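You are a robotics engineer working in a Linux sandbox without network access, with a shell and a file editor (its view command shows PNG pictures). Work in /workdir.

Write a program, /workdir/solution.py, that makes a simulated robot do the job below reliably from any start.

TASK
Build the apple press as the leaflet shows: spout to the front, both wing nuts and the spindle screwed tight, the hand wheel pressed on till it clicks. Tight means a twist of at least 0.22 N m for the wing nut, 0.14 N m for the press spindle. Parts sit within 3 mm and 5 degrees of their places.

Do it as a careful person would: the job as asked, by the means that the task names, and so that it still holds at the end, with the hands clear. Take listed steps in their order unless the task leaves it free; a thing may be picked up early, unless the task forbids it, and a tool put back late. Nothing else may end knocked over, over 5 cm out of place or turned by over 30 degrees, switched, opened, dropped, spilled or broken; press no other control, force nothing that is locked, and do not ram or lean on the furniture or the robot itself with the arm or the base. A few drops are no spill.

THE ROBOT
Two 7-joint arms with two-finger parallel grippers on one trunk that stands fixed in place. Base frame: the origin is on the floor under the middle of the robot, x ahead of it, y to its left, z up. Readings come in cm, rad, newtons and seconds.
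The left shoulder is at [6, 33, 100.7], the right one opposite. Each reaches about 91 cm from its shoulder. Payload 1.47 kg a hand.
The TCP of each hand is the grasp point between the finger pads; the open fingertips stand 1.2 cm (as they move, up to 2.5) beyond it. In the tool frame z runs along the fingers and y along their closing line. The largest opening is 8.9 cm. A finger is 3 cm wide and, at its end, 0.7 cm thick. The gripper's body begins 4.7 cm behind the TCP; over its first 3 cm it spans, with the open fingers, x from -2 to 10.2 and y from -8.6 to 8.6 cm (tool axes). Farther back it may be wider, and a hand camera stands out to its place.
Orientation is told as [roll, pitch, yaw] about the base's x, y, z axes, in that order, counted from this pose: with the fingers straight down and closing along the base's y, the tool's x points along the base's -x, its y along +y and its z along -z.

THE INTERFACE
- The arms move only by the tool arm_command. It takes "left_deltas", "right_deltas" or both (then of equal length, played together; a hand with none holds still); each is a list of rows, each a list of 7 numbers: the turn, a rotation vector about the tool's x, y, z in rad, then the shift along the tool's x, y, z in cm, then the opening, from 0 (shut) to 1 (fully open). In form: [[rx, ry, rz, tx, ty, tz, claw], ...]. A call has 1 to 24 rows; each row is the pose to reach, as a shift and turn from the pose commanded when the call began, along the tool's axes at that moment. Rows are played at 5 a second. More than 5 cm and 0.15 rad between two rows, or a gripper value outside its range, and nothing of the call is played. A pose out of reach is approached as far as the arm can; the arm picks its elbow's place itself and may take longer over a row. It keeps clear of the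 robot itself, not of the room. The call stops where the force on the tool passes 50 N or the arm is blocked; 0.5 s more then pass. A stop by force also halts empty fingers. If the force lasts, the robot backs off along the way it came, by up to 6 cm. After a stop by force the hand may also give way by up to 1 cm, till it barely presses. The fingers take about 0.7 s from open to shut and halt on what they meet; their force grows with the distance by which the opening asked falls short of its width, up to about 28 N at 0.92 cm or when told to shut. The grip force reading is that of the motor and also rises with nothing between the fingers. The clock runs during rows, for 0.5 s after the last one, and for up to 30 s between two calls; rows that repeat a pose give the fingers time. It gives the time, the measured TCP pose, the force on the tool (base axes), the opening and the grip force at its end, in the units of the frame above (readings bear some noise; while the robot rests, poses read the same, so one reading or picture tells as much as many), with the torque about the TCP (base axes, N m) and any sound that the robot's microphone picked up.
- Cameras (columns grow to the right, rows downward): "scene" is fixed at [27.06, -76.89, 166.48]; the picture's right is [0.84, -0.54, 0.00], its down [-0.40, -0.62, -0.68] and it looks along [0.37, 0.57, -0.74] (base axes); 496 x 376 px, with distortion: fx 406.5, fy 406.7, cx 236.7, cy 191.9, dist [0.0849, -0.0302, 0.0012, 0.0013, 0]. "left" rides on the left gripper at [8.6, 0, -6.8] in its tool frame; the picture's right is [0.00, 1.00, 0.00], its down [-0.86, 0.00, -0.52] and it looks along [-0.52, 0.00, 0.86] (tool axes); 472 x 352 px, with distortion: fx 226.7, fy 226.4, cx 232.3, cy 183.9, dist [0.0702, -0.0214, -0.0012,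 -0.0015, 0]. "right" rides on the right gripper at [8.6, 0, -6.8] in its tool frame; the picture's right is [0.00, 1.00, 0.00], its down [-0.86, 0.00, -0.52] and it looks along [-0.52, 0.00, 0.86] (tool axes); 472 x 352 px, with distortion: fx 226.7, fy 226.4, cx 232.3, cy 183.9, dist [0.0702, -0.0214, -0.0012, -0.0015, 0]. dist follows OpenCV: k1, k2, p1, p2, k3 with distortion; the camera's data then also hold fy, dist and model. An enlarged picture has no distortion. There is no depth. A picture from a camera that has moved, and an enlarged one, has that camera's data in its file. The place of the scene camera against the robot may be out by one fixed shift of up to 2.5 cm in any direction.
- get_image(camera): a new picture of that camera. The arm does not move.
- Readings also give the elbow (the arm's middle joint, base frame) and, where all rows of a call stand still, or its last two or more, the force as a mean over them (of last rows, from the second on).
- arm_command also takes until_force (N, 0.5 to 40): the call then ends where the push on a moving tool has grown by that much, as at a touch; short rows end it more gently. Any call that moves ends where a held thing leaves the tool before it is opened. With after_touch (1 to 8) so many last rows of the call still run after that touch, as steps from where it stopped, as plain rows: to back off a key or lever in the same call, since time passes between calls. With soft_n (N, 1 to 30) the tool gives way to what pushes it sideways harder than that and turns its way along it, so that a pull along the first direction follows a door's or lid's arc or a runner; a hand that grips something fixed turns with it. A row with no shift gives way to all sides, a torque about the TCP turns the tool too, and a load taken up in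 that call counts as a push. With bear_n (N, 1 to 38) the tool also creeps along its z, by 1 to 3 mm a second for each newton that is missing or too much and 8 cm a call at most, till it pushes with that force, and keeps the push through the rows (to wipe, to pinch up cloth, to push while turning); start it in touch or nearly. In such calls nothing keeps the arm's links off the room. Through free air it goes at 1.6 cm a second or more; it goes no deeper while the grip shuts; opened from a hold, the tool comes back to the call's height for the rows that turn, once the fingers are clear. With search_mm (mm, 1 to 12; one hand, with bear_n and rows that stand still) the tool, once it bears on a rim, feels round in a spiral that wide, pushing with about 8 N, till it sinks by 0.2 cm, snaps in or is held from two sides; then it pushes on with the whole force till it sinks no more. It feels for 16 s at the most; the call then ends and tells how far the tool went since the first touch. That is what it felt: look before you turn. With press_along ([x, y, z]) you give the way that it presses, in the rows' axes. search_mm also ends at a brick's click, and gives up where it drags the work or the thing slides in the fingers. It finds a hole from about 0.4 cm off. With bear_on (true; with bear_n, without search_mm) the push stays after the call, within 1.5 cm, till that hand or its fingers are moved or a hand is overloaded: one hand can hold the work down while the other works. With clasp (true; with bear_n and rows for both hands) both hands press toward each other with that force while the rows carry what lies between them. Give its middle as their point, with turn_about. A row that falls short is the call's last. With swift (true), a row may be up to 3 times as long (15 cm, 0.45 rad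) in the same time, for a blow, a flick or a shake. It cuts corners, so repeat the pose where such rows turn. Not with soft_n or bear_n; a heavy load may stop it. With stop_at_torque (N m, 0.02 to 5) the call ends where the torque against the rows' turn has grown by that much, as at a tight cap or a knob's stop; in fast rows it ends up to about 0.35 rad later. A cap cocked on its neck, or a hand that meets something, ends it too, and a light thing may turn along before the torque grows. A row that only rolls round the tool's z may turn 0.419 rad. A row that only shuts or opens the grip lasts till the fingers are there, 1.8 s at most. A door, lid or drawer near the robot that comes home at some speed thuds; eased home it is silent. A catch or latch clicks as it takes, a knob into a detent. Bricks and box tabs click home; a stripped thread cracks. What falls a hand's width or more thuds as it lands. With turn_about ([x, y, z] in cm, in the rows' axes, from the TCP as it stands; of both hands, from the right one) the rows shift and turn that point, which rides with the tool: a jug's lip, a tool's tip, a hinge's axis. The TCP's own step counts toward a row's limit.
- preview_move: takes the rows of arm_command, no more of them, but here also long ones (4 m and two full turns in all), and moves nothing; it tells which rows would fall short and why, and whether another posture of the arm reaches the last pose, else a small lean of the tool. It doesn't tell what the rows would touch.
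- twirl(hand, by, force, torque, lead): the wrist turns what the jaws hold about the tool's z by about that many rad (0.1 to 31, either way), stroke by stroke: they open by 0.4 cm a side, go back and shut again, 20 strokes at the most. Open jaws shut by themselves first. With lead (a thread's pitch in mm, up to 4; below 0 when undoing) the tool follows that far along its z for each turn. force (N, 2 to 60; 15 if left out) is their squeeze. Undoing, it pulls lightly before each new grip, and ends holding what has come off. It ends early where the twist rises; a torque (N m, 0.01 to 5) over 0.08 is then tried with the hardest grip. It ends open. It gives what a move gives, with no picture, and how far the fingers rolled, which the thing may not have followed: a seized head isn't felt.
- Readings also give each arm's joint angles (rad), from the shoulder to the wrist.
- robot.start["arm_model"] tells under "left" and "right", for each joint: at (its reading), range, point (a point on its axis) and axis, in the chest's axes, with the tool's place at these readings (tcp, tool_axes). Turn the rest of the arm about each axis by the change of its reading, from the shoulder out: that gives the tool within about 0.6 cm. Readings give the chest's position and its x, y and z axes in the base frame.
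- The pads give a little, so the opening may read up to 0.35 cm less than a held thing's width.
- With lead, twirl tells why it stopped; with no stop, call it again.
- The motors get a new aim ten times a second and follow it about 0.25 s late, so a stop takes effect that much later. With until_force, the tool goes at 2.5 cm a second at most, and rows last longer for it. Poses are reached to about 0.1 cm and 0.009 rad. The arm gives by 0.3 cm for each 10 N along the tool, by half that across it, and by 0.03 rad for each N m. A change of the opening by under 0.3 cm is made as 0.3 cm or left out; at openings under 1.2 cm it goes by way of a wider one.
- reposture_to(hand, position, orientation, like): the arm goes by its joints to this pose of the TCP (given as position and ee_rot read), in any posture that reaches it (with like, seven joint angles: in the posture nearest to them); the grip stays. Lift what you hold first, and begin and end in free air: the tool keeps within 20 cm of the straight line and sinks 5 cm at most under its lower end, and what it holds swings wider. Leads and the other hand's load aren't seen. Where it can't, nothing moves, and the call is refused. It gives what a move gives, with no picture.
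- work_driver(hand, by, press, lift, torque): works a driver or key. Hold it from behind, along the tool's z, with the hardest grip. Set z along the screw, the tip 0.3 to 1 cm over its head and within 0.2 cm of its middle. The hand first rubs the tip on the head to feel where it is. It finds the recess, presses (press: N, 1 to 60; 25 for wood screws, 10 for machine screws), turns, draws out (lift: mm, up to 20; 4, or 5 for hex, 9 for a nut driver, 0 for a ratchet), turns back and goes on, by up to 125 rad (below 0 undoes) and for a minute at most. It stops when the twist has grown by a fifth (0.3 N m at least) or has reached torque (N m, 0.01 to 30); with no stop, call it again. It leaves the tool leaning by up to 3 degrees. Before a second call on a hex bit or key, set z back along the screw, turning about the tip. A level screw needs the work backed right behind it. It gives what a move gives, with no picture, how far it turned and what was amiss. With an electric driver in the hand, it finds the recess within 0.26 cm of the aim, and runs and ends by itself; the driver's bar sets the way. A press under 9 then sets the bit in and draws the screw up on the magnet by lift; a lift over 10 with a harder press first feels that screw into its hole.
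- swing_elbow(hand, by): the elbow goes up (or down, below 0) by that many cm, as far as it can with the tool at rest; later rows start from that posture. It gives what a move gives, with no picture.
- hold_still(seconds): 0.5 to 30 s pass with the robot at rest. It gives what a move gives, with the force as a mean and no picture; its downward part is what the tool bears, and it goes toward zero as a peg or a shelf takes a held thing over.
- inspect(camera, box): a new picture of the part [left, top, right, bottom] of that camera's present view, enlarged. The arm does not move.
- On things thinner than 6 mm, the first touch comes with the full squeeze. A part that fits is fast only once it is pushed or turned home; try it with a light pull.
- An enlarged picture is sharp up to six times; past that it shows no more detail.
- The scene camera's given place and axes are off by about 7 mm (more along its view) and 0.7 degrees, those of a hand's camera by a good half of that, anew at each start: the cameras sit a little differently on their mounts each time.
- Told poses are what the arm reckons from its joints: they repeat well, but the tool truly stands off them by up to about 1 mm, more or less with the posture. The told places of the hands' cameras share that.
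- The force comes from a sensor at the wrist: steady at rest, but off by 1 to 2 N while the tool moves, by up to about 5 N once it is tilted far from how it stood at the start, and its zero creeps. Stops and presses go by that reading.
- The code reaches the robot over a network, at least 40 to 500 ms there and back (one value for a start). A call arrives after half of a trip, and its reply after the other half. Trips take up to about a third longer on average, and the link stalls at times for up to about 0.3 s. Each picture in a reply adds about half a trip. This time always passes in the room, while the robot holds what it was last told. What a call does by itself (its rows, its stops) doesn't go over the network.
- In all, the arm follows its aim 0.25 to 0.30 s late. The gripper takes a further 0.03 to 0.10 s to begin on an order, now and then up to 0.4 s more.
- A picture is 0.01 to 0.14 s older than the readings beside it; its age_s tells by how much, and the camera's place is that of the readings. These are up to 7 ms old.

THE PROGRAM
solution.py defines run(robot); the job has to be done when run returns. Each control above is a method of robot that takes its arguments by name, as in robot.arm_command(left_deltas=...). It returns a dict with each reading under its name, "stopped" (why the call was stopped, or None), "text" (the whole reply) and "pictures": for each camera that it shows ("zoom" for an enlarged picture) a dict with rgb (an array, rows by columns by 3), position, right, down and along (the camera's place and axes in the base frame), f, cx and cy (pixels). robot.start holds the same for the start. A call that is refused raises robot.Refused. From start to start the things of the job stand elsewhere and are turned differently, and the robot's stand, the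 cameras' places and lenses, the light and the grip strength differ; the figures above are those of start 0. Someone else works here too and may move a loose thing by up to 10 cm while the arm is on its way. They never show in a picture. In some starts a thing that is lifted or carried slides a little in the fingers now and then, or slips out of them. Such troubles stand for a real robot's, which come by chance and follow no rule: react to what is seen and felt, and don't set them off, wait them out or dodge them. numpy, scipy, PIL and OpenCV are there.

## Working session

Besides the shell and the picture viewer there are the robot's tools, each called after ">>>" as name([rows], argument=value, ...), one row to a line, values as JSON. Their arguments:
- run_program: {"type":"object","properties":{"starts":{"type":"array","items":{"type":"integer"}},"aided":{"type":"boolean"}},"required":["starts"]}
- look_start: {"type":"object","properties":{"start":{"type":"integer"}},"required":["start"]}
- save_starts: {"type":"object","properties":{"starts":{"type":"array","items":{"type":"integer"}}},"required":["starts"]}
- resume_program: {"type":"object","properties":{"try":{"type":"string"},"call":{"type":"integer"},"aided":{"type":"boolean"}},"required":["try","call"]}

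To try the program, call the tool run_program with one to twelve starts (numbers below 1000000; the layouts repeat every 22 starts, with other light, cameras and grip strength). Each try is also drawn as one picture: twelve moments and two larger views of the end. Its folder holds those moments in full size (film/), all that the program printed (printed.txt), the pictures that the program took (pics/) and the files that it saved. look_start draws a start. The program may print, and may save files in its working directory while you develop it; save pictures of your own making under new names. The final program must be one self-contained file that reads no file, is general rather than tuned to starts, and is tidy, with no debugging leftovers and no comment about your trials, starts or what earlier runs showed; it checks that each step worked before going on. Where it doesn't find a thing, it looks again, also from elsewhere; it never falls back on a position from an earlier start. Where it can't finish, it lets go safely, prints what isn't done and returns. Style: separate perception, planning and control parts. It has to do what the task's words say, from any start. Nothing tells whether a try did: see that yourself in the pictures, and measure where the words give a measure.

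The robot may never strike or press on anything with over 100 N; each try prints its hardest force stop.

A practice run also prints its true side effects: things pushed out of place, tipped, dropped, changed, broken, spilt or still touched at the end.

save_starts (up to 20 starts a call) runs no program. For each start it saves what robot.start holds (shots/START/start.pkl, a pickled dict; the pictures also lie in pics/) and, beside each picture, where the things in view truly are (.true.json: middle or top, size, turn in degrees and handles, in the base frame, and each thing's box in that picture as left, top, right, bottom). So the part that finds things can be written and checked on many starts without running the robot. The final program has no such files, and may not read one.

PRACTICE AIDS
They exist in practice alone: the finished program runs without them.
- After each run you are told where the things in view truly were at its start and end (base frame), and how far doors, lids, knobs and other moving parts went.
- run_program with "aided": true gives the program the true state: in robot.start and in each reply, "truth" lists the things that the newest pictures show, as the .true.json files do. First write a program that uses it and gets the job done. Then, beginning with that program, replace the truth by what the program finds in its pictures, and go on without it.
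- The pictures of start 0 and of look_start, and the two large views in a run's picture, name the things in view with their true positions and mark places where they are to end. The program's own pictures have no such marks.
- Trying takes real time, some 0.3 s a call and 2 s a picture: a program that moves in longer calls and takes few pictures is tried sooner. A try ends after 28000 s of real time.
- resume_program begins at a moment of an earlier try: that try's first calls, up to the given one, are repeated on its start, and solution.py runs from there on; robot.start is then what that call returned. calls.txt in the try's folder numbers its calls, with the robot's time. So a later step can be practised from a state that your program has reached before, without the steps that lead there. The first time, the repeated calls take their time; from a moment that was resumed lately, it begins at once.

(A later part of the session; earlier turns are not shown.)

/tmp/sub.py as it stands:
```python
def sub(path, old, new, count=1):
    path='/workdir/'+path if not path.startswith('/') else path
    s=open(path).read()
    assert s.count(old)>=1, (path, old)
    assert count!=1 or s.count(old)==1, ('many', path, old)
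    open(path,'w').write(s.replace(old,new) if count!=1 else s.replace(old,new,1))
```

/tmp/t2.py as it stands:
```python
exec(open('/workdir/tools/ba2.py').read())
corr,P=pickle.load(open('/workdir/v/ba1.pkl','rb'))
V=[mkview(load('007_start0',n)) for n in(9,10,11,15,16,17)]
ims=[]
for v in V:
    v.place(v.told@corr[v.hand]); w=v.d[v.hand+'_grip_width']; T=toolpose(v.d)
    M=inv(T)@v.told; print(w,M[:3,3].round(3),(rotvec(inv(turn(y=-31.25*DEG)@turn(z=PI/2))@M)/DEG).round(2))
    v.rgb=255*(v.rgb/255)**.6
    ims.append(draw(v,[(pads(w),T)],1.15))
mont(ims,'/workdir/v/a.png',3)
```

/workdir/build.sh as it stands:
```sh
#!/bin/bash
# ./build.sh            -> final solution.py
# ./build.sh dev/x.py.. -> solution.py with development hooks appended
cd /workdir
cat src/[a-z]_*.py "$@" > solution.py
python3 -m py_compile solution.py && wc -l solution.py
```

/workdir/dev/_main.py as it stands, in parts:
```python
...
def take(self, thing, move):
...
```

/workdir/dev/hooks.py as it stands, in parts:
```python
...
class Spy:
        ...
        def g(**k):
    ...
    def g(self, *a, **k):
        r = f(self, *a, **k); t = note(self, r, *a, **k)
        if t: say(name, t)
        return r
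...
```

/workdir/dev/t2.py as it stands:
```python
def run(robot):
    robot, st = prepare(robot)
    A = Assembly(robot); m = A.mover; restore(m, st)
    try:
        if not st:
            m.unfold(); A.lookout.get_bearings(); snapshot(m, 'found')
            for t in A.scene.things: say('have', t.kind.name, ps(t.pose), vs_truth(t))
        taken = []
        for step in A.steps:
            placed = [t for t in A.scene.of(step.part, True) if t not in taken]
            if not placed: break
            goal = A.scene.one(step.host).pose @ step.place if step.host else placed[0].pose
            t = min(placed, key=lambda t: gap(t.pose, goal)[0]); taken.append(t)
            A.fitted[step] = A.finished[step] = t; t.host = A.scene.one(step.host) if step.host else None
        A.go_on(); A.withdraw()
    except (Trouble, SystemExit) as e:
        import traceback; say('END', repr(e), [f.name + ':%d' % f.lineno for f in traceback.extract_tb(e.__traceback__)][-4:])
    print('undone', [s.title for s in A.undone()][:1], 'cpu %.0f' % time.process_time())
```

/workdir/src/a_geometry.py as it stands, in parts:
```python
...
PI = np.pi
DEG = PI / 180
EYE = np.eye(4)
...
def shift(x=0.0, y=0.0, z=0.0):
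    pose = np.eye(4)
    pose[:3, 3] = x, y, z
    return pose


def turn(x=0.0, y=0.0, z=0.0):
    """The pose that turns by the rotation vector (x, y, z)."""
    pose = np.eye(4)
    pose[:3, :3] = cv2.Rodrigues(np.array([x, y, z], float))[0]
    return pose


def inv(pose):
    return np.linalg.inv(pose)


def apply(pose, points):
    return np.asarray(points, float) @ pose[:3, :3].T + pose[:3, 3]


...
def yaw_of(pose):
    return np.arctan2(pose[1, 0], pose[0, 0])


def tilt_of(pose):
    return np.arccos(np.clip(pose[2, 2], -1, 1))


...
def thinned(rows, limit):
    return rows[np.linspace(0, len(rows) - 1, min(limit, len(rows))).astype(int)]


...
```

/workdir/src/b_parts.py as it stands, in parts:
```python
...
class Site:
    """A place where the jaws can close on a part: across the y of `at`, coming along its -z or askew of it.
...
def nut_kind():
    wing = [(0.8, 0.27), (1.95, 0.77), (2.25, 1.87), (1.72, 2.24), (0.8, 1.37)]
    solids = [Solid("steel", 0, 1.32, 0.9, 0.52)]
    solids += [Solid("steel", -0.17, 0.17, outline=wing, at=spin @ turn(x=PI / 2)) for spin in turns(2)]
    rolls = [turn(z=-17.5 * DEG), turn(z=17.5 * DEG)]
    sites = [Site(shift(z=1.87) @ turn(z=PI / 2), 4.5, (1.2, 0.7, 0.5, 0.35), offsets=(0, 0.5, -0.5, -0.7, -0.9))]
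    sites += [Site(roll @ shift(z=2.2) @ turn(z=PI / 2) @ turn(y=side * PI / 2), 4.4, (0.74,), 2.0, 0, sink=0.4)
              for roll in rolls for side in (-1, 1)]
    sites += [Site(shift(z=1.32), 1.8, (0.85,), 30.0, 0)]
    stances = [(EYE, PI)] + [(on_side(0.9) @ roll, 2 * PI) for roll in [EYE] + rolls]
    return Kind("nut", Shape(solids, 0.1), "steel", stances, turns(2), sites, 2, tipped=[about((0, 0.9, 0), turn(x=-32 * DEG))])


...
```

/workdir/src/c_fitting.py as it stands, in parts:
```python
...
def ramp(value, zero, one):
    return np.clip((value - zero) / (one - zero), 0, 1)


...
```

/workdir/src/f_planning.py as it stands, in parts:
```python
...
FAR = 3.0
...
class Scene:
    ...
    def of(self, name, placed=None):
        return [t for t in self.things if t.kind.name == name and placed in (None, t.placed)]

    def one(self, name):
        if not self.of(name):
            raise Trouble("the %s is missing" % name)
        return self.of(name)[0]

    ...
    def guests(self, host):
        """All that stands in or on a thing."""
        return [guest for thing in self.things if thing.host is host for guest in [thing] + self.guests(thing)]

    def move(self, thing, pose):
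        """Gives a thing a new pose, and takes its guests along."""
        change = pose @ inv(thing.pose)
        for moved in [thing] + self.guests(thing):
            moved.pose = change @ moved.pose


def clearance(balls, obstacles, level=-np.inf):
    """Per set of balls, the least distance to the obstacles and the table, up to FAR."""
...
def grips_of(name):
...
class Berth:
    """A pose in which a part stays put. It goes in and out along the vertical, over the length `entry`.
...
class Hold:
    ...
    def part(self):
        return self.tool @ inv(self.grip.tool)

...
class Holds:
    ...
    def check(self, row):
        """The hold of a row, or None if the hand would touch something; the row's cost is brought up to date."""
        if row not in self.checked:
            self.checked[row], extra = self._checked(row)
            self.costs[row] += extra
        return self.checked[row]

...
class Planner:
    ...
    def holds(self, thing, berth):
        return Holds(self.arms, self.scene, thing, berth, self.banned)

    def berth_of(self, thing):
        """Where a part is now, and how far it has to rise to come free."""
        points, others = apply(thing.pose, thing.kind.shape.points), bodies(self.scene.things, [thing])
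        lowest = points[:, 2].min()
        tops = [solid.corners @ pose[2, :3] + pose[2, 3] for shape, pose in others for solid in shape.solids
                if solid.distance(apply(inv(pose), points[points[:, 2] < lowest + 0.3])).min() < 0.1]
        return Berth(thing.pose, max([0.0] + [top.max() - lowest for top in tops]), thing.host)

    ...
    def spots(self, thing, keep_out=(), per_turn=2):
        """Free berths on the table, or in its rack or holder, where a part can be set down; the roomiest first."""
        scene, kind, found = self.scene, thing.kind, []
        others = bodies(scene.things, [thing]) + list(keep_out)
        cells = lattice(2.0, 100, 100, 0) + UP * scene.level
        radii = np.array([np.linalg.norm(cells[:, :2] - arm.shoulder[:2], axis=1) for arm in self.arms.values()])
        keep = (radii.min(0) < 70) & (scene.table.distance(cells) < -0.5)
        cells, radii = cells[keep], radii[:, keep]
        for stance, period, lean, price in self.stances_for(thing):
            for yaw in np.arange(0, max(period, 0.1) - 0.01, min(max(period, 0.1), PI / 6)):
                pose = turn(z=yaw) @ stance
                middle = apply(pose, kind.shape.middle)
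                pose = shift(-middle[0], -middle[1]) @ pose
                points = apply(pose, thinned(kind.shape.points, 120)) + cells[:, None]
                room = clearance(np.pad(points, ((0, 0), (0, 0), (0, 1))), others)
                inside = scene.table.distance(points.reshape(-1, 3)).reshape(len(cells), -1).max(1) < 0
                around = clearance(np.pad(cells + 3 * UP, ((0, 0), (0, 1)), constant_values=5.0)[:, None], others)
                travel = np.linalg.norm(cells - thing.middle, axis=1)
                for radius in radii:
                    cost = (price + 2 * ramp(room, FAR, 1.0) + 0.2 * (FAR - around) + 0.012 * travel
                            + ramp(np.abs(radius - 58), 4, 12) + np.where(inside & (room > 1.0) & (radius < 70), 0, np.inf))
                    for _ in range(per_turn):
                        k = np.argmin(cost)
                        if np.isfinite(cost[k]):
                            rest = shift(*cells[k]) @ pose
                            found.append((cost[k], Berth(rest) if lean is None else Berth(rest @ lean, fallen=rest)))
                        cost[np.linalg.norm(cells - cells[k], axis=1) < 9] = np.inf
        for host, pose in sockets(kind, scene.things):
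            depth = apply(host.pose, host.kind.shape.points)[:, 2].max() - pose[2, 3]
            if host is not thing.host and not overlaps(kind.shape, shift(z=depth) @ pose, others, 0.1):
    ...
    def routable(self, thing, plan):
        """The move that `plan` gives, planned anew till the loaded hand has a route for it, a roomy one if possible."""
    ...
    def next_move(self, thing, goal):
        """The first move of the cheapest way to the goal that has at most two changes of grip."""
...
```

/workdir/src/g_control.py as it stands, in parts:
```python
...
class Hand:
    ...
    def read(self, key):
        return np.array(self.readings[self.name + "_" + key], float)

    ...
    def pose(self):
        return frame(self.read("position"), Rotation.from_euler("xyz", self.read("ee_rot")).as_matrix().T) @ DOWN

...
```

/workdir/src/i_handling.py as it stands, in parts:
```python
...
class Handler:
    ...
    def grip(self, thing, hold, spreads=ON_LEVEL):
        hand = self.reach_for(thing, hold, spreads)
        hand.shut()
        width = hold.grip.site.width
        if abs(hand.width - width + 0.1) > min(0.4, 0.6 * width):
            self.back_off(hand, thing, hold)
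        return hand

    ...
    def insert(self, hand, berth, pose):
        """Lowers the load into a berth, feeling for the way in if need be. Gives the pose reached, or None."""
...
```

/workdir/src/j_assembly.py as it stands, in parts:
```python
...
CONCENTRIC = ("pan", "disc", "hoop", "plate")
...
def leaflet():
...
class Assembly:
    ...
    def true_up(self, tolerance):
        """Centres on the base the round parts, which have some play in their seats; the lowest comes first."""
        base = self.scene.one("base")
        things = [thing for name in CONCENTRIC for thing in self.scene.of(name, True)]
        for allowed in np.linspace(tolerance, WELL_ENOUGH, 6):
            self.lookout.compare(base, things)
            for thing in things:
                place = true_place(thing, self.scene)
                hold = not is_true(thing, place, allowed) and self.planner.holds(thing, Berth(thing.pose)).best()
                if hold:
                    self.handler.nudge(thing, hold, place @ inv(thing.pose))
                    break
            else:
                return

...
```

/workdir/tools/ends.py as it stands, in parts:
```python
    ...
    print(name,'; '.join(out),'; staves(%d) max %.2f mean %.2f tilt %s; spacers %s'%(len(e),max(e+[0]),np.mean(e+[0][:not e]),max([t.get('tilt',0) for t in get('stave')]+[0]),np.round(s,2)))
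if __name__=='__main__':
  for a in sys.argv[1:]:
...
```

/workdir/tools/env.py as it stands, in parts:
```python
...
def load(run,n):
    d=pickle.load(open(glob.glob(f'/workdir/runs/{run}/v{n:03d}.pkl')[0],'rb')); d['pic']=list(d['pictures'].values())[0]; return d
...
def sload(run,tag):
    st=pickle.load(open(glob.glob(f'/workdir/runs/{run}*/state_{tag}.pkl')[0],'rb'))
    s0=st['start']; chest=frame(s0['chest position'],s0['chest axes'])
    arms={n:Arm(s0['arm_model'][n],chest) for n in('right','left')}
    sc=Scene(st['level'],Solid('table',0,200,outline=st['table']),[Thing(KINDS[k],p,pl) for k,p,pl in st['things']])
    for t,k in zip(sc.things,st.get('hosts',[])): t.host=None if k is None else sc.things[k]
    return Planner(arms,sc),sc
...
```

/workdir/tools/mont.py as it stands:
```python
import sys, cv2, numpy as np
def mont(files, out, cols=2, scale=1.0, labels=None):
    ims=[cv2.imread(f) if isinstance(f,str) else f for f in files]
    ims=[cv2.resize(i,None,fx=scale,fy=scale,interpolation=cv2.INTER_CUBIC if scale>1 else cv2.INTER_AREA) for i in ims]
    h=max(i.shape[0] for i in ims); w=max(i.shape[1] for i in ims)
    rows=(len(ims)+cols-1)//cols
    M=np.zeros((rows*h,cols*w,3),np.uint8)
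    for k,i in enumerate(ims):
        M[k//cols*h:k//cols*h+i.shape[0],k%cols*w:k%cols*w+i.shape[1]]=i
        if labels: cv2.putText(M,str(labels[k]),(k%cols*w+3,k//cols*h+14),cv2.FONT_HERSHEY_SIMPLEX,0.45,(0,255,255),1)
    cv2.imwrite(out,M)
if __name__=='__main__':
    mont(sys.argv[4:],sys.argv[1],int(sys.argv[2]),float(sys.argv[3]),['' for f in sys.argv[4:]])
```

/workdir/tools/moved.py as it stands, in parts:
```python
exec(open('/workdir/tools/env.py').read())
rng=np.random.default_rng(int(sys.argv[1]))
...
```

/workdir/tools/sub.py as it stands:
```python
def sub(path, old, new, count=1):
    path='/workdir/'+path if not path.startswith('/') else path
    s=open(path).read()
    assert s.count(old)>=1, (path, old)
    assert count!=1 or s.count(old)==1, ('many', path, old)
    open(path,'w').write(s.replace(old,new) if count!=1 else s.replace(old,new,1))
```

```bash
cd /workdir; for s in 50 51 52 53; do echo == $s; grep "compare\|nudge\|TROUBLE" runs/052_start$s/log.txt | tr -s ' ' | sed 's/\[ /[/g; s/ \]/]/g; s/ true//g' | cut -c1-150 | tail -7; done; wc -l tmp/moved1.txt; grep "FAIL\|LOOP" tmp/moved1.txt
```

```text
== 50
[390] compare pan [0.06 0.01] y1.0 ; disc [0.02 -0.01] y1.2 
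[432] compare pan [0.05 0.02] y1.1 ; disc [0.01 -0.02] y1.3 ; hoop [-0.06 0.13] y1.3 
[440] nudge hoop right w1.6
[442] compare pan [0.05 0.02] y1.1 ; disc [0.01 -0.01] y1.4 ; hoop [-0.04 0.06] y0.4 
[467] compare pan [0.07 0.01] y1.1 ; disc [0.03 -0.04] y1.4 ; hoop [-0.04 0.05] y0.4 ; plate [0.05 0.04] y0.0 
[679] TROUBLE Trouble('the spindle stands otherwise than was planned for') ['work_on:2880', 'work_on:2687', 'run_down:2513', 'reach_for:2370']
[707] compare pan [0.05 0.02] y1.2 ; disc [0.02 -0.03] y1.5 ; hoop [-0.04 0.04] y0.4 ; plate [0.05 0.04] y0.0 
== 51
[376] compare pan [0.11 0.04] y-0.0 ; disc [0.01 0.06] y-0.2 
[402] compare pan [0.11 0.04] y0.1 ; disc [0.06 0.14] y0.0 ; hoop [0.12 0.27] y-0.6 
[410] nudge hoop right w1.6
[412] compare pan [0.1 0.05] y0.0 ; disc [0.06 0.14] y-0.1 ; hoop [0.01 0.1] y-0.3 
[439] compare pan [0.11 0.01] y-0.2 ; disc [0.02 0.03] y-0.5 ; hoop [0.05 0.07] y-0.3 ; plate [0.01 -0.01] y0.0 
[514] TROUBLE Lost('the nut is not where it was') ['carry:2460', 'take:2392', 'grip:2384', 'reach_for:2366']
[664] compare pan [0.1 0.06] y-0.2 ; disc [0. 0.08] y-0.4 ; hoop [0.05 0.14] y-0.4 ; plate [-0.18 -0.09] y-0.0 
== 52
[342] compare pan [0.09 0.03] y0.7 ; disc [0.13 0.04] y1.0 
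[363] compare pan [0.1 0.04] y0.5 ; disc [0.14 0.07] y0.6 ; hoop [0.28 0.09] y1.0 
[371] nudge hoop right w1.6
[373] compare pan [0.09 0.03] y0.6 ; disc [0.16 0.06] y0.9 ; hoop [0.01 0.04] y0.1 
[397] compare pan [0.09 0.03] y0.5 ; disc [0.13 0.05] y0.7 ; hoop [0.01 0.07] y0.1 ; plate [0.08 0.05] y-0.0 
[651] TROUBLE Trouble('the spindle stands otherwise than was planned for') ['work_on:2880', 'work_on:2687', 'run_down:2513', 'reach_for:2370']
[679] compare pan [0.09 0.03] y0.5 ; disc [0.13 0.06] y0.7 ; hoop [0.03 0.06] y0.1 ; plate [-0.02 0.02] y0.0 
== 53
[272] compare pan [0.07 -0.07] y0.6 ; disc [0.09 -0.04] y0.6 
[431] compare pan [0.08 -0.07] y0.8 ; disc [0.09 -0.06] y0.9 
[455] compare pan [0.09 -0.05] y1.0 ; disc [0.09 -0.08] y1.3 ; hoop [0. -0.05] y1.1 
[480] compare pan [0.08 -0.06] y1.1 ; disc [0.05 -0.03] y1.5 ; hoop [-0. -0.06] y1.1 ; plate [0.01 -0.07] y-0.0 
[665] TROUBLE Lost('the spindle is not where it was') ['fit_part:2657', 'bring:2466', 'carry:2460', 'put:2455']
[705] TROUBLE Trouble('the spindle stands otherwise than was planned for') ['work_on:2880', 'work_on:2687', 'run_down:2513', 'reach_for:2370']
[733] compare pan [0.07 -0.06] y1.1 ; disc [0.04 -0.03] y1.5 ; hoop [-0.01 -0.06] y1.1 ; plate [-0.12 -0.07] y-0.0 
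848 tmp/moved1.txt
051_start46 second wing nut [ 53.4 -27.9  75. ] 158 90 [7.1, 3.3, 3.3, 3.3, 'LOOP'] 26s
040_start30 cross beam [66.3 32.8 74. ] -24 0 ['FAIL'] 3s
040_start30 cross beam [70.4 27.5 74. ] -1 0 ['FAIL'] 3s
041_start33 second wing nut [ 57.1 -30.8  74.9] -16 90 ['FAIL'] 1s
034_start10 second wing nut [ 63.4 -40.3  74.9] -61 90 ['FAIL'] 1s
034_start8 cross beam [70.9 27.5 74. ] -15 0 ['FAIL'] 3s
041_start33 first wing nut [ 57.6 -25.7  74.9] -8 90 ['FAIL'] 2s
041_start47 second wing nut [ 62.2 -33.3  74.9] 56 90 ['FAIL'] 1s
051_start46 second wing nut [ 55.1 -28.3  75. ] 163 90 [4.0, 3.4, 3.3, 3.3, 'LOOP'] 26s
051_start46 first wing nut [ 64.9 -26.8  75. ] -162 90 ['FAIL'] 4s
051_start46 second wing nut [ 61.8 -32.8  75. ] -146 90 [4.1, 3.4, 3.3, 3.3, 'LOOP'] 24s
037_start22 second spacer [ 90.5 -20.6  74. ] -2 0 ['FAIL'] 2s
037_start24 second wing nut [ 62.3 -28.3  74.9] 178 90 ['FAIL'] 3s
040_start25 second wing nut [ 69.2 -39.4  74.9] 63 90 [7.0, 2.2, 2.2, 2.2, 'LOOP'] 18s
040_start25 first wing nut [ 64.4 -32.6  74.9] 44 90 [4.8, 4.2, 4.1, 4.1, 'LOOP'] 118s
034_start8 second wing nut [ 55.9 -28.3  74.9] -94 90 ['FAIL'] 1s
037_start24 second wing nut [ 65.3 -30.3  74.9] 177 90 ['FAIL'] 3s
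037_start23 first spacer [ 90.2 -23.   74. ] 25 0 ['FAIL'] 2s
040_start29 first spacer [ 91.4 -23.8  74. ] -22 0 ['FAIL'] 2s
037_start24 second wing nut [ 63.1 -31.9  74.9] -177 90 ['FAIL'] 3s
040_start30 cross beam [66.1 35.4 74. ] -17 0 ['FAIL'] 3s
041_start47 basket hoop [ 87.5 -65.9  74. ] 140 0 ['FAIL'] 0s
040_start30 cross beam [69.4 28.9 74. ] -16 0 ['FAIL'] 3s
```

```bash
cd /workdir; grep -c nut tmp/moved1.txt; grep nut tmp/moved1.txt | grep -c " 90 \["; ls tmp/moved_fail_*| wc -l; cat > tools/mf.py <<'E'
exec(open('/workdir/tools/env.py').read())
steps=list(leaflet())
def setup(f):
    run,i,k,P=pickle.load(open(f,'rb')); st=steps[i]
    pl,sc=sload(run,steps[i-1].title.replace(' ','_')); mover=sc.things[k]; sc.move(mover,P)
    thing=mover if mover.kind.name==st.part else sc.guests(mover)[0]
    host=sc.one(st.host); goal=Berth(host.pose@shift(z=st.travel)@st.place,st.entry,host)
    return run,st,pl,sc,thing,goal
def show(m): return 'c%.1f %s w%.1f t%.0f>%.0f %s y%.0f t%.0f'%(m.cost,m.take.hand,m.take.grip.site.width,180-tilt_of(m.take.tool)/DEG,180-tilt_of(m.leave.tool)/DEG,m.leave.part[:3,3].round(1),yaw_of(m.leave.part)/DEG,tilt_of(m.leave.part)/DEG)
if __name__=='__main__':
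  for f in sorted(glob.glob('/workdir/tmp/moved_fail_*'),key=os.path.getmtime):
    run,st,pl,sc,thing,goal=setup(f)
    src=pl.holds(thing,pl.berth_of(thing)); n=sum(src.check(r) is not None for r in range(len(src.costs)))
    pts=np.pad(apply(thing.pose,thinned(thing.kind.shape.points,300)),((0,0),(0,1)))
    near=sorted((round(float(clearance(pts,[(t.kind.shape,t.pose)])),1),t.kind.name) for t in sc.things if t is not thing)[:2]
    print(os.path.basename(f),run,st.title,thing.pose[:3,3].round(1),'roll %.2f'%thing.pose[2,0],'rows',len(src.costs),'free',n,near,'base',sc.one('base').pose[:2,3].round(0),flush=True)
E
python3 tools/mf.py
```

```text
159
96
23
moved_fail_1_61.pkl 051_start46 second wing nut [ 53.4 -27.9  75. ] roll 0.30 rows 728 free 4 [(3.0, 'base'), (3.0, 'beam')] base [63. -9.]
moved_fail_1_70.pkl 040_start30 cross beam [66.3 32.8 74. ] roll 0.00 rows 188 free 156 [(3.0, 'base'), (3.0, 'disc')] base [ 68. -22.]
moved_fail_1_124.pkl 040_start30 cross beam [70.4 27.5 74. ] roll 0.00 rows 82 free 70 [(3.0, 'base'), (3.0, 'disc')] base [ 68. -22.]
moved_fail_1_311.pkl 041_start33 second wing nut [ 57.1 -30.8  74.9] roll -0.30 rows 728 free 0 [(1.6, 'holder'), (3.0, 'base')] base [ 64. -10.]
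moved_fail_1_563.pkl 034_start10 second wing nut [ 63.4 -40.3  74.9] roll 0.30 rows 728 free 0 [(1.9, 'holder'), (3.0, 'base')] base [ 66. -14.]
moved_fail_1_769.pkl 034_start8 cross beam [70.9 27.5 74. ] roll 0.00 rows 136 free 108 [(3.0, 'base'), (3.0, 'disc')] base [ 67. -22.]
moved_fail_1_814.pkl 041_start33 first wing nut [ 57.6 -25.7  74.9] roll -0.30 rows 728 free 0 [(1.7, 'spindle'), (2.1, 'base')] base [ 64. -10.]
moved_fail_1_817.pkl 041_start47 second wing nut [ 62.2 -33.3  74.9] roll -0.30 rows 328 free 0 [(2.4, 'holder'), (3.0, 'base')] base [64. -8.]
moved_fail_1_904.pkl 051_start46 second wing nut [ 55.1 -28.3  75. ] roll 0.00 rows 1136 free 186 [(3.0, 'base'), (3.0, 'beam')] base [63. -9.]
moved_fail_1_908.pkl 051_start46 first wing nut [ 64.9 -26.8  75. ] roll 0.00 rows 1112 free 0 [(2.4, 'base'), (3.0, 'beam')] base [63. -9.]
moved_fail_1_964.pkl 051_start46 second wing nut [ 61.8 -32.8  75. ] roll 0.00 rows 1014 free 284 [(3.0, 'base'), (3.0, 'beam')] base [63. -9.]
moved_fail_1_1543.pkl 037_start22 second spacer [ 90.5 -20.6  74. ] roll 0.00 rows 410 free 0 [(3.0, 'base'), (3.0, 'beam')] base [ 66. -13.]
moved_fail_1_1811.pkl 037_start24 second wing nut [ 62.3 -28.3  74.9] roll -0.00 rows 984 free 0 [(1.5, 'base'), (3.0, 'beam')] base [ 64. -11.]
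moved_fail_1_1945.pkl 040_start25 second wing nut [ 69.2 -39.4  74.9] roll 0.30 rows 130 free 4 [(3.0, 'base'), (3.0, 'beam')] base [64. -9.]
moved_fail_1_2152.pkl 040_start25 first wing nut [ 64.4 -32.6  74.9] roll -0.30 rows 256 free 4 [(1.6, 'holder'), (3.0, 'base')] base [64. -8.]
moved_fail_1_2161.pkl 034_start8 second wing nut [ 55.9 -28.3  74.9] roll -0.30 rows 490 free 0 [(2.0, 'base'), (3.0, 'beam')] base [ 67. -22.]
moved_fail_1_2259.pkl 037_start24 second wing nut [ 65.3 -30.3  74.9] roll -0.30 rows 1004 free 0 [(3.0, 'base'), (3.0, 'beam')] base [ 64. -11.]
moved_fail_1_2363.pkl 037_start23 first spacer [ 90.2 -23.   74. ] roll 0.00 rows 446 free 0 [(3.0, 'base'), (3.0, 'beam')] base [ 66. -17.]
moved_fail_1_2513.pkl 040_start29 first spacer [ 91.4 -23.8  74. ] roll 0.00 rows 344 free 0 [(3.0, 'base'), (3.0, 'beam')] base [ 66. -15.]
moved_fail_1_2562.pkl 037_start24 second wing nut [ 63.1 -31.9  74.9] roll -0.30 rows 1088 free 0 [(3.0, 'base'), (3.0, 'beam')] base [ 64. -11.]
moved_fail_1_2723.pkl 040_start30 cross beam [66.1 35.4 74. ] roll 0.00 rows 188 free 156 [(3.0, 'base'), (3.0, 'disc')] base [ 68. -22.]
moved_fail_1_2941.pkl 041_start47 basket hoop [ 87.5 -65.9  74. ] roll 0.00 rows 0 free 0 [(3.0, 'base'), (3.0, 'beam')] base [64. -9.]
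moved_fail_1_2976.pkl 040_start30 cross beam [69.4 28.9 74. ] roll 0.00 rows 144 free 118 [(3.0, 'base'), (3.0, 'disc')] base [ 68. -22.]
```

```bash
cd /workdir; cat > tmp/loop.py <<'E'
__name__='x'
exec(open('/workdir/tools/mf.py').read())
for tag in sys.argv[1:]:
    run,st,pl,sc,thing,goal=setup('/workdir/tmp/moved_fail_1_%s.pkl'%tag)
    print(run,st.title,goal.pose[:3,3].round(1))
    ob=pl.obstructed
    def obs(thing,m,roomy):
        r=ob(thing,m,roomy); print('   ',show(m),roomy,'OK' if r is None else 'take' if r is m.take else 'leave'); return r
    pl.obstructed=obs
    for n in range(3):
        t=time.time()
        try: m=pl.routable(thing,lambda: pl.next_move(thing,goal))
        except Trouble as e: print(e); break
        print(' ->%.0fs'%(time.time()-t))
        if m.target is goal: break
        thing.pose=m.leave.part@inv(m.target.pose)@m.target.rest; thing.host=m.target.host
E
python3 tmp/loop.py 61 904 1945
```

```text
Traceback (most recent call last):
  File "/workdir/tmp/loop.py", line 2, in <module>
    exec(open('/workdir/tools/mf.py').read())
    ~~~~^^^^^^^^^^^^^^^^^^^^^^^^^^^^^^^^^^^^^
  File "<string>", line 1, in <module>
  File "<string>", line 3, in <module>
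  File "/workdir/src/d_finding.py", line 10, in <module>
    @dataclass(eq=False)
     ~~~~~~~~~^^^^^^^^^^
AttributeError: 'NoneType' object has no attribute '__dict__'. Did you mean: '__dir__'?
```

```bash
cd /workdir; sed -i "s/^__name__='x'/LIB=1/" tmp/loop.py; sed -i "s/^if __name__=='__main__':/if 'LIB' not in globals():/" tools/mf.py; python3 tmp/loop.py 61 904 1945
```

```text
051_start46 second wing nut [ 65.3 -19.5  90.7]
    c7.1 right w4.4 t0>60 [ 67.9 -29.9  74.5] y-150 t32 True OK
 ->7s
    c3.3 right w4.5 t3>35 [ 67.9 -29.9  74.5] y-150 t32 True OK
 ->6s
    c3.3 right w4.5 t3>35 [ 67.9 -29.9  74.5] y-150 t32 True OK
 ->6s
051_start46 second wing nut [ 65.3 -19.5  90.7]
    c4.0 right w4.5 t8>50 [ 68.  -29.9  74.5] y180 t32 True OK
 ->8s
    c3.4 right w4.5 t4>35 [ 67.9 -29.9  74.5] y-150 t32 True OK
 ->6s
    c3.3 right w4.5 t3>35 [ 67.9 -29.9  74.5] y-150 t32 True OK
 ->6s
040_start25 second wing nut [ 65.1 -19.2  90.7]
    c7.0 right w4.4 t0>60 [ 66.  -39.9  74.5] y180 t32 True OK
 ->5s
    c2.2 right w4.5 t3>35 [ 66.  -39.9  74.5] y180 t32 True OK
 ->5s
    c2.2 right w4.5 t3>35 [ 66.  -39.9  74.5] y180 t32 True OK
 ->5s
```

```bash
cd /workdir; sed -i 's/thing.pose=m.leave.part@inv(m.target.pose)@m.target.rest/thing.pose=m.target.rest/' tools/moved.py tmp/loop.py; python3 - <<'E'
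import sys; sys.path.insert(0,'/workdir/tools')
from sub import sub
p='/workdir/src/b_parts.py'
sub(p,'''    sites += [Site(shift(z=1.32), 1.8, (0.85,), 30.0, 0)]
''','''    sites += [Site(roll @ shift(z=1.03) @ turn(x=side * PI / 2), 2.06, (0.7,), 6.0, 0)
              for roll in [EYE] + rolls for side in (-1, 1)]
    sites += [Site(shift(z=1.32), 1.8, (0.85,), 30.0, 0)]
''')
E
python3 - <<'E'
exec(open('/workdir/tools/env.py').read())
import collections
print(collections.Counter(g.site.width for g in grips_of('nut')))
E
python3 tools/mf.py | grep nut; python3 tmp/loop.py 70 124
```

```text
Counter({4.5: 968, 4.4: 8, 2.06: 4, 1.8: 2})
moved_fail_1_61.pkl 051_start46 second wing nut [ 53.4 -27.9  75. ] roll 0.30 rows 732 free 4 [(3.0, 'base'), (3.0, 'beam')] base [63. -9.]
moved_fail_1_311.pkl 041_start33 second wing nut [ 57.1 -30.8  74.9] roll -0.30 rows 732 free 0 [(1.6, 'holder'), (3.0, 'base')] base [ 64. -10.]
moved_fail_1_563.pkl 034_start10 second wing nut [ 63.4 -40.3  74.9] roll 0.30 rows 732 free 0 [(1.9, 'holder'), (3.0, 'base')] base [ 66. -14.]
moved_fail_1_814.pkl 041_start33 first wing nut [ 57.6 -25.7  74.9] roll -0.30 rows 732 free 0 [(1.7, 'spindle'), (2.1, 'base')] base [ 64. -10.]
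moved_fail_1_817.pkl 041_start47 second wing nut [ 62.2 -33.3  74.9] roll -0.30 rows 332 free 0 [(2.4, 'holder'), (3.0, 'base')] base [64. -8.]
moved_fail_1_904.pkl 051_start46 second wing nut [ 55.1 -28.3  75. ] roll 0.00 rows 1140 free 190 [(3.0, 'base'), (3.0, 'beam')] base [63. -9.]
moved_fail_1_908.pkl 051_start46 first wing nut [ 64.9 -26.8  75. ] roll 0.00 rows 1116 free 0 [(2.4, 'base'), (3.0, 'beam')] base [63. -9.]
moved_fail_1_964.pkl 051_start46 second wing nut [ 61.8 -32.8  75. ] roll 0.00 rows 1018 free 288 [(3.0, 'base'), (3.0, 'beam')] base [63. -9.]
moved_fail_1_1811.pkl 037_start24 second wing nut [ 62.3 -28.3  74.9] roll -0.00 rows 986 free 0 [(1.5, 'base'), (3.0, 'beam')] base [ 64. -11.]
moved_fail_1_1945.pkl 040_start25 second wing nut [ 69.2 -39.4  74.9] roll 0.30 rows 134 free 4 [(3.0, 'base'), (3.0, 'beam')] base [64. -9.]
moved_fail_1_2152.pkl 040_start25 first wing nut [ 64.4 -32.6  74.9] roll -0.30 rows 260 free 4 [(1.6, 'holder'), (3.0, 'base')] base [64. -8.]
moved_fail_1_2161.pkl 034_start8 second wing nut [ 55.9 -28.3  74.9] roll -0.30 rows 494 free 0 [(2.0, 'base'), (3.0, 'beam')] base [ 67. -22.]
moved_fail_1_2259.pkl 037_start24 second wing nut [ 65.3 -30.3  74.9] roll -0.30 rows 1006 free 0 [(3.0, 'base'), (3.0, 'beam')] base [ 64. -11.]
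moved_fail_1_2562.pkl 037_start24 second wing nut [ 63.1 -31.9  74.9] roll -0.30 rows 1090 free 0 [(3.0, 'base'), (3.0, 'beam')] base [ 64. -11.]
040_start30 cross beam [ 67.6 -21.8  87.5]
no way to move the beam
040_start30 cross beam [ 67.6 -21.8  87.5]
no way to move the beam
```

```bash
cd /workdir; sed -i 's/shift(z=1.03) @ turn(x=side \* PI \/ 2), 2.06/shift(z=1.12) @ turn(x=side * PI \/ 2), 2.24/' src/b_parts.py; python3 tools/mf.py | grep nut | cut -c1-150; cat > tmp/beam.py <<'E'
LIB=1
exec(open('/workdir/tools/mf.py').read())
run,st,pl,sc,thing,goal=setup('/workdir/tmp/moved_fail_1_70.pkl')
for t in sc.things:
    if not t.placed: print(t.kind.name,t.pose[:3,3].round(0),round(yaw_of(t.pose)/DEG))
for name,b in(('src',pl.berth_of(thing)),('goal',goal)):
    H=pl.holds(thing,b); ok=[H.check(r) for r in range(len(H.costs))]
    print(name,sorted({(h.hand,round(180-tilt_of(h.tool)/DEG)) for h in ok if h}))
for price,b in pl.spots(thing):
    H=pl.holds(thing,b); ok=[H.check(r) for r in range(len(H.costs))]
    print(round(price,1),b.pose[:2,3].round(0),round(yaw_of(b.pose)/DEG),sorted({h.hand for h in ok if h}))
E
python3 tmp/beam.py; grep "routable beam" runs/040_start30/log.txt runs/034_start8/log.txt runs/052_start52/log.txt
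```

```text
moved_fail_1_61.pkl 051_start46 second wing nut [ 53.4 -27.9  75. ] roll 0.30 rows 740 free 8 [(3.0, 'base'), (3.0, 'beam')] base [63. -9.]
moved_fail_1_311.pkl 041_start33 second wing nut [ 57.1 -30.8  74.9] roll -0.30 rows 740 free 4 [(1.6, 'holder'), (3.0, 'base')] base [ 64. -10.]
moved_fail_1_563.pkl 034_start10 second wing nut [ 63.4 -40.3  74.9] roll 0.30 rows 740 free 4 [(1.9, 'holder'), (3.0, 'base')] base [ 66. -14.]
moved_fail_1_814.pkl 041_start33 first wing nut [ 57.6 -25.7  74.9] roll -0.30 rows 738 free 4 [(1.7, 'spindle'), (2.1, 'base')] base [ 64. -10.]
moved_fail_1_817.pkl 041_start47 second wing nut [ 62.2 -33.3  74.9] roll -0.30 rows 340 free 4 [(2.4, 'holder'), (3.0, 'base')] base [64. -8.]
moved_fail_1_904.pkl 051_start46 second wing nut [ 55.1 -28.3  75. ] roll 0.00 rows 1152 free 190 [(3.0, 'base'), (3.0, 'beam')] base [63. -9.]
moved_fail_1_908.pkl 051_start46 first wing nut [ 64.9 -26.8  75. ] roll 0.00 rows 1122 free 0 [(2.4, 'base'), (3.0, 'beam')] base [63. -9.]
moved_fail_1_964.pkl 051_start46 second wing nut [ 61.8 -32.8  75. ] roll 0.00 rows 1026 free 288 [(3.0, 'base'), (3.0, 'beam')] base [63. -9.]
moved_fail_1_1811.pkl 037_start24 second wing nut [ 62.3 -28.3  74.9] roll -0.00 rows 992 free 0 [(1.5, 'base'), (3.0, 'beam')] base [ 64. -11.]
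moved_fail_1_1945.pkl 040_start25 second wing nut [ 69.2 -39.4  74.9] roll 0.30 rows 142 free 8 [(3.0, 'base'), (3.0, 'beam')] base [64. -9.]
moved_fail_1_2152.pkl 040_start25 first wing nut [ 64.4 -32.6  74.9] roll -0.30 rows 268 free 8 [(1.6, 'holder'), (3.0, 'base')] base [64. -8.]
moved_fail_1_2161.pkl 034_start8 second wing nut [ 55.9 -28.3  74.9] roll -0.30 rows 502 free 4 [(2.0, 'base'), (3.0, 'beam')] base [ 67. -22.]
moved_fail_1_2259.pkl 037_start24 second wing nut [ 65.3 -30.3  74.9] roll -0.30 rows 1010 free 2 [(3.0, 'base'), (3.0, 'beam')] base [ 64. -11.]
moved_fail_1_2562.pkl 037_start24 second wing nut [ 63.1 -31.9  74.9] roll -0.30 rows 1094 free 2 [(3.0, 'base'), (3.0, 'beam')] base [ 64. -11.]
beam [66. 33. 74.] -24
wheel [ 57. -62.  74.] 53
rack [59.  8. 74.] 96
holder [ 64. -52.  74.] 0
spindle [ 59. -52.  75.] 135
nut [ 55. -35.  75.] -95
nut [ 59. -39.  74.] 54
src [('left', 0), ('left', 8), ('left', 15), ('left', 22), ('left', 30), ('left', 37)]
goal [('right', 0), ('right', 8), ('right', 15), ('right', 22), ('right', 30), ('right', 37)]
0.0 [66. 32.] 0 ['left']
0.0 [66. 32.] 30 ['left']
0.0 [66. 32.] 150 ['left']
0.0 [66. 30.] 120 ['left']
0.1 [68. 30.] 90 ['left']
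0.5 [70. 22.] 150 ['left']
0.6 [70. 20.] 90 ['left']
0.6 [70. 20.] 120 ['left']
0.7 [72. 40.] 0 ['left']
0.9 [74. 30.] 60 ['left']
1.1 [76. 32.] 30 ['left']
1.2 [74. 20.] 60 ['left']
2.1 [ 70. -60.] 60 ['right']
2.2 [ 74. -46.] 150 ['right']
2.2 [ 74. -48.] 60 ['right']
2.2 [ 64. -72.] 30 ['right']
2.3 [ 72. -52.] 90 ['right']
2.7 [ 74. -42.] 0 ['right']
3.0 [ 72. -50.] 120 ['right']
4.0 [ 68. -60.] 150 ['right']
4.2 [ 66. -68.] 90 ['right']
runs/040_start30/log.txt:[94] routable beam c0.2 left w3.4 t8>8 [ 56.73 -18.09  73.99] y85.7 t0.0 -> [66.   28.   73.99] y180.0 t0.0 None
runs/040_start30/log.txt:[439] routable beam c0.0 left w3.4 t0>0 [66.06 28.02 73.99] y-179.8 t0.0 -> [66.   28.   73.99] y-150.0 t0.0 None
runs/040_start30/log.txt:[461] routable beam c3.3 right w3.4 t37>37 [66.16 27.96 73.99] y-150.1 t0.0 -> [ 67.58 -21.83  87.49] y95.2 t0.0 base
runs/034_start8/log.txt:[94] routable beam c0.2 left w3.4 t8>8 [ 56.66 -18.1   73.97] y85.8 t0.0 -> [66.   26.   73.97] y180.0 t0.0 None
runs/034_start8/log.txt:[449] routable beam c0.0 left w3.4 t0>0 [66.05 26.   73.97] y179.8 t0.0 -> [66.   28.   73.97] y-150.0 t0.0 None
runs/034_start8/log.txt:[468] routable beam c3.3 right w3.4 t37>37 [66.11 28.01 73.97] y-150.3 t0.0 -> [ 67.13 -22.01  87.48] y93.5 t0.0 base
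runs/052_start52/log.txt:[94] routable beam c0.2 left w3.4 t8>8 [ 56.59 -18.12  73.98] y85.8 t0.0 -> [64.   26.   73.98] y180.0 t0.0 None
runs/052_start52/log.txt:[442] routable beam c0.0 left w3.4 t0>0 [64.05 25.99 73.98] y-179.9 t0.0 -> [64.   28.   73.98] y-150.0 t0.0 None
runs/052_start52/log.txt:[463] routable beam c3.1 right w3.4 t37>37 [63.98 27.96 73.98] y-150.3 t0.0 -> [ 67.49 -22.11  87.49] y95.4 t0.0 base
```

```bash
cd /workdir; python3 - <<'E'
import sys; sys.path.insert(0,'/workdir/tools')
from sub import sub
p='/workdir/src/f_planning.py'
sub(p,'''        """Free berths on the table, or in its rack or holder, where a part can be set down; the roomiest first."""
''','''        """Free berths for a part on the table, near either hand or both, or in its rack or holder; the best first."""
''')
sub(p,'''        cells, radii = cells[keep], radii[:, keep]
''','''        cells, radii = cells[keep], radii[:, keep]
        efforts = [*np.where(radii < 70, ramp(np.abs(radii - 58), 4, 12), np.inf), 5 * ramp(radii.max(0), 60, 100)]
''')
sub(p,'''                for radius in radii:
                    cost = (price + 2 * ramp(room, FAR, 1.0) + 0.2 * (FAR - around) + 0.012 * travel
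                            + ramp(np.abs(radius - 58), 4, 12) + np.where(inside & (room > 1.0) & (radius < 70), 0, np.inf))
''','''                for effort in efforts:
                    cost = (price + effort + 2 * ramp(room, FAR, 1.0) + 0.2 * (FAR - around) + 0.012 * travel
                            + np.where(inside & (room > 1.0), 0, np.inf))
''')
p='/workdir/src/j_assembly.py'
sub(p,'''        """Centres on the base the round parts, which have some play in their seats; the lowest comes first."""
        base = self.scene.one("base")
        things = [thing for name in CONCENTRIC for thing in self.scene.of(name, True)]
''','''        """Centres on the base the round parts, which have some play in their seats; the lowest comes first."""
        base, hidden = self.scene.one("base"), "plate" if self.scene.of("beam", True) else None
        things = [thing for name in CONCENTRIC if name != hidden for thing in self.scene.of(name, True)]
''')
E
python3 tmp/loop.py 70 124 769 2723 2976 311 563 814 817 2161 2259 2562 | grep -v "^ ->"
```

```text
040_start30 cross beam [ 67.6 -21.8  87.5]
    c0.1 left w3.4 t0>0 [70.  8. 74.] y-90 t0 True OK
    c2.0 right w3.4 t22>22 [ 67.6 -21.8  87.5] y-85 t0 True OK
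040_start30 cross beam [ 67.6 -21.8  87.5]
    c0.1 left w3.4 t0>0 [70.  8. 74.] y-90 t0 True OK
    c2.0 right w3.4 t22>22 [ 67.6 -21.8  87.5] y-85 t0 True OK
034_start8 cross beam [ 67.1 -22.   87.5]
    c0.1 left w3.4 t0>0 [70.  8. 74.] y90 t0 True OK
    c2.0 right w3.4 t22>22 [ 67.1 -22.   87.5] y-86 t0 True OK
040_start30 cross beam [ 67.6 -21.8  87.5]
    c0.1 left w3.4 t0>0 [70.  8. 74.] y-90 t0 True OK
    c2.0 right w3.4 t22>22 [ 67.6 -21.8  87.5] y-85 t0 True OK
040_start30 cross beam [ 67.6 -21.8  87.5]
    c0.1 left w3.4 t0>0 [70.  8. 74.] y90 t0 True OK
    c2.0 right w3.4 t22>22 [ 67.6 -21.8  87.5] y-85 t0 True OK
041_start33 second wing nut [ 65.3 -20.2  90.7]
    c12.0 right w2.2 t0>0 [ 56.6 -61.   74.9] y-30 t90 True OK
    c6.9 right w4.4 t0>60 [ 55.9 -62.1  74.5] y120 t32 True OK
    c0.1 right w4.5 t0>0 [ 65.3 -20.2  90.7] y-81 t0 True OK
034_start10 second wing nut [ 67.2 -24.8  90.6]
    c12.1 right w2.2 t0>0 [ 62.  -34.9  74.9] y0 t90 True OK
    c8.5 right w4.4 t0>60 [ 62.  -35.9  74.5] y180 t32 True OK
    c0.1 right w4.5 t0>0 [ 67.2 -24.8  90.6] y-83 t0 True OK
041_start33 first wing nut [62.   1.1 90.7]
    c14.3 right w2.2 t0>0 [ 57.  -61.4  74.9] y60 t90 True OK
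    c6.8 right w4.4 t0>60 [ 57.9 -62.1  74.5] y120 t32 True OK
    c0.2 right w4.5 t8>8 [62.   1.1 90.7] y99 t0 True OK
041_start47 second wing nut [ 65.7 -19.   90.7]
    c12.1 right w2.2 t0>0 [ 62.  -36.9  74.9] y180 t90 True OK
    c6.7 right w4.4 t0>60 [ 62.  -37.9  74.5] y0 t32 True OK
    c0.1 right w4.5 t0>0 [ 65.7 -19.   90.7] y100 t0 True OK
034_start8 second wing nut [ 67.9 -32.8  90.6]
    c14.9 right w2.2 t0>0 [ 57.4 -43.   74.9] y-30 t90 True OK
    c7.6 right w4.4 t0>60 [ 58.  -42.1  74.4] y-0 t32 True OK
    c0.1 right w4.5 t0>0 [ 67.9 -32.8  90.6] y94 t0 True OK
037_start24 second wing nut [ 66.  -21.1  90.7]
    c14.8 right w2.2 t0>0 [ 67.4 -31.   74.9] y150 t90 True OK
    c7.2 right w4.4 t0>60 [ 68.1 -30.1  74.5] y-120 t32 True OK
    c0.0 right w4.5 t0>0 [ 66.  -21.1  90.7] y101 t0 True OK
037_start24 second wing nut [ 66.  -21.1  90.7]
    c12.0 right w2.2 t0>0 [ 67.4 -31.   74.9] y150 t90 True OK
    c7.2 right w4.4 t0>60 [ 68.1 -30.1  74.5] y-120 t32 True OK
    c0.0 right w4.5 t0>0 [ 66.  -21.1  90.7] y101 t0 True OK
```

```bash
cd /workdir; cat res.sh; ./res.sh 051_start44 first_wing_nut second_wing_nut; sed -n '638,643p' runs/051_start44/calls.txt | cut -c1-150
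```

```text
#!/bin/bash
# ./res.sh RUN TAG [LAST] [main]  -> solution.py that goes on from a snapshot; prints the call number
cd /workdir
python3 - "$@" <<'P' > dev/_state.py
import sys,pickle,zlib,base64
run,tag=sys.argv[1:3]; last=sys.argv[3] if len(sys.argv)>3 else None
st=pickle.load(open(f'runs/{run}/state_{tag}.pkl','rb'))
print('STATE = %r\nFIRST, LAST = %r, %r'%(base64.b64encode(zlib.compress(pickle.dumps(st))).decode(),tag,last))
print('resume',run,'call',st['calls'],file=sys.stderr)
P
./build.sh dev/hooks.py ${4:-dev/t2.py} dev/_state.py
2929 solution.py
638 1739.8 s arm_command
639 1742.3 s arm_command
640 1742.4 s inspect
641 1751.4 s arm_command
642 1755.2 s arm_command
643 1755.2 s inspectresume 051_start44 call 640
```

>>> resume_program(try="051_start44", call=640)

```text
start 44: the program ran to its end; ended at 2149 s after 74 calls; force stops 0; side effects: none; picture: runs/053_start44/film.png
truly, at the start (base frame, cm): apple press base middle [72.4, -10.9, 82.9], turned 94.0 degrees; juice pan middle [80.3, 15.4, 75.2], turned -83.0 degrees; basket disc middle [79.8, -34.1, 75.6], turned -89.0 degrees; basket stave middle [52.5, 25.3, 78.3], turned -88.0 degrees; basket stave middle [52.6, 20.7, 78.3], turned -88.0 degrees; basket stave middle [52.8, 16.1, 78.3], turned -88.0 degrees; basket stave middle [52.9, 11.5, 78.3], turned -88.0 degrees; basket stave middle [58.9, 25.5, 78.3], turned -88.0 degrees; basket stave middle [59.0, 20.9, 78.3], turned -88.0 degrees; basket stave middle [59.2, 16.3, 78.3], turned -88.0 degrees; basket stave middle [59.3, 11.7, 78.3], turned -88.0 degrees; basket hoop middle [85.1, -52.9, 74.8], turned 51.0 degrees; pressing plate middle [70.4, 37.3, 77.1], turned 35.0 degrees; cross beam middle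 [57.4, -6.3, 75.6], turned 87.0 degrees; brass spacer middle [67.6, -33.7, 76.0], turned -13.0 degrees; brass spacer middle [86.0, -14.4, 76.0], turned 73.0 degrees
truly, at the end (base frame, cm): apple press base middle [65.3, -12.5, 82.9], turned 104.0 degrees; juice pan middle [67.0, -12.1, 76.5], turned 104.0 degrees; basket disc middle [65.4, -12.5, 77.3], turned -76.0 degrees; basket stave middle [61.2, -10.0, 80.0], turned -121.0 degrees; basket stave middle [67.9, -8.3, 80.0], turned 149.0 degrees; basket stave middle [62.9, -16.7, 80.0], turned 149.0 degrees; basket stave middle [69.6, -15.0, 80.0], turned -121.0 degrees; basket stave middle [70.2, -11.4, 80.0], turned -76.0 degrees; basket stave middle [60.6, -13.7, 80.0], turned -76.0 degrees; basket stave middle [64.2, -7.8, 80.0], turned -166.0 degrees; basket stave middle [66.6, -17.3, 80.0], turned -165.0 degrees; basket hoop middle [65.3, -12.5, 83.2], turned 104.0 degrees; pressing plate middle [65.2, -12.4, 82.0], turned 4.0 degrees; cross beam middle [65.3, -12.4, 89.1], turned 104.0 degrees; brass spacer middle [67.9, -22.9, 85.5], turned 3.0 degrees; brass spacer middle [62.7, -1.9, 85.5], turned 117.0 degrees
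second wing nut: the nut is not where it was
second wing nut: the nut slipped
undone ['spindle'] cpu 127
```

```bash
cd /workdir; W=190 ./lg 053_start44
```

```text
[640] ===== second wing nut cpu 2
[640] routable nut c6.2 right w4.5 t15>43 [59.01 -42.46 74.94] y-106.0 t90.0 -> [54. -57.86 74.51] y180.0 t32.0 None
[643] refit nut sup 0.02 n261 [0.201 -0.027 0.] [-0. 0. 0.69] 
[643] sight NOT SEEN nut
[643] TROUBLE Lost('the nut is not where it was') ['carry:2463', 'take:2395', 'grip:2387', 'reach_for:2369']
[650] tumble nut 0.68 [60.76 -36.02 74.85] y81.6 t90.0 [59.657 -35.854 74.852] [-0.32 -0.947 0.] []
[652] study nut True [60.72 -36.04 74.94] y-99.2 t90.0
[652] look_near nut lacks 0
[652] ===== second wing nut cpu 39
[652] routable nut c4.1 right w4.4 t0>0 [60.72 -36.04 74.94] y80.8 t90.0 -> [54.56 -57.03 74.94] y150.0 t90.0 None
[655] refit nut sup 0.88 n279 [-0.021 -0.024 0.] [-0. -0. 0.08] 
[660] grasp nut sup 0.83 n279 tool-frame [0.031 0.056 0.001] [-0.01 0.01 1.25] w 4.47 
[661] {} -> stopped in row 6 (right hand): the held thing left the tool; the commanded pose is now the measured one
[661] NOT ARRIVED right [58.54 -35.72 82.71] y-9.2 t179.7 [-0.014 0.003 4.96] [0.16 0.26 0.1] q0 [-0.22 0.469 0.175 2.016 -0.127 0.661 0.199] q [-0.229 0.367 0.188 2. -0.099 0.777 0.178] ik 
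[661] TROUBLE Lost('the nut slipped') ['pass_through:1961', 'follow:1951', 'rows:1945', 'call:1939']
[670] tumble nut 0.63 [60.07 -36.71 74.03] y82.4 t0.6 [60.055 -36.702 75.146] [-0.005 -0.01 1.] []
[672] study nut True [60.01 -36.69 74.04] y92.4 t0.0
[672] look_near nut lacks 0
[672] ===== second wing nut cpu 122
[672] routable nut c0.7 right w4.5 t0>0 [60.01 -36.69 74.04] y-87.6 t0.0 -> [62.65 -2.02 90.66] y-75.9 t0.0 base
[675] refit nut sup 0.88 n299 [0.019 0.008 0.] [0. 0. 0.11] 
[679] grasp nut sup 0.91 n288 tool-frame [-0.076 0.005 -0.001] [-0.01 -0.04 0.01] w 4.56 
[683] grasp nut sup 0.91 n288 tool-frame [-0.003 0.001 -0.] [-0. 0.03 0.16] w 4.56 
[684] refit base sup 0.67 n340 [0.001 0.081 0.011] [0. 0. -0.02] 
[686] {'until_force': 5.0} -> stopped in row 21 (right hand): TOUCH
[686] lower nut proud 0.01 [0.027 -0.025 0.013] [0.16 -0.19 -0.17] [0.7 0.3 1.2] [-0.09 0.06 0.02] 
[689] refit nut sup 0.93 n279 [-0.009 -0.017 0.] [-0. 0. 0.23] 
[689] fit_part misfit [-0.009 -0.017 0.] [0. -0. 0.23]
[691] refit nut sup 0.92 n291 [0.076 0.001 0.085] [-0. 0. -0.12] 
[694] twirl {'hand': 'right', 'by': 12.566370614359172, 'lead': 1.25, 'torque': 0.08, 'force': 28.0} -> fingers rolled: 12.566 | strokes: 6
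[696] refit nut sup 0.91 n286 [-0.002 0.007 -0.106] [0. 0. -0.66] 
[698] twirl {'hand': 'right', 'by': 12.566370614359172, 'lead': 1.25, 'torque': 0.08, 'force': 28.0} -> fingers rolled: 12.566 | strokes: 6
[700] refit nut sup 0.89 n279 [0.006 -0.014 -0.097] [0. 0. -0.34] 
[702] twirl {'hand': 'right', 'by': 12.566370614359172, 'lead': 1.25, 'torque': 0.08, 'force': 28.0} -> fingers rolled: 12.078 | strokes: 7 | stopped: the twist at the wrist rose to the torq
[704] refit nut sup 0.83 n270 [0.004 -0.01 -0.088] [0. 0. -1.23] 
[707] refit nut sup 0.83 n300 [-0.035 -0.008 0.007] [0. -0. 0.4] 
[711] {'stop_at_torque': 0.33} -> stopped in row 17 (right hand): the torque grew by the amount asked; the commanded pose is now the measured one
[714] refit nut sup 0.82 n294 [-0.007 0.004 -0.004] [0. 0. -18.34] 
[714] SNAPSHOT second_wing_nut
[714] END SystemExit() ['run:2924', 'go_on:2727', 'attempt:2712', 'work_on:2890']
```

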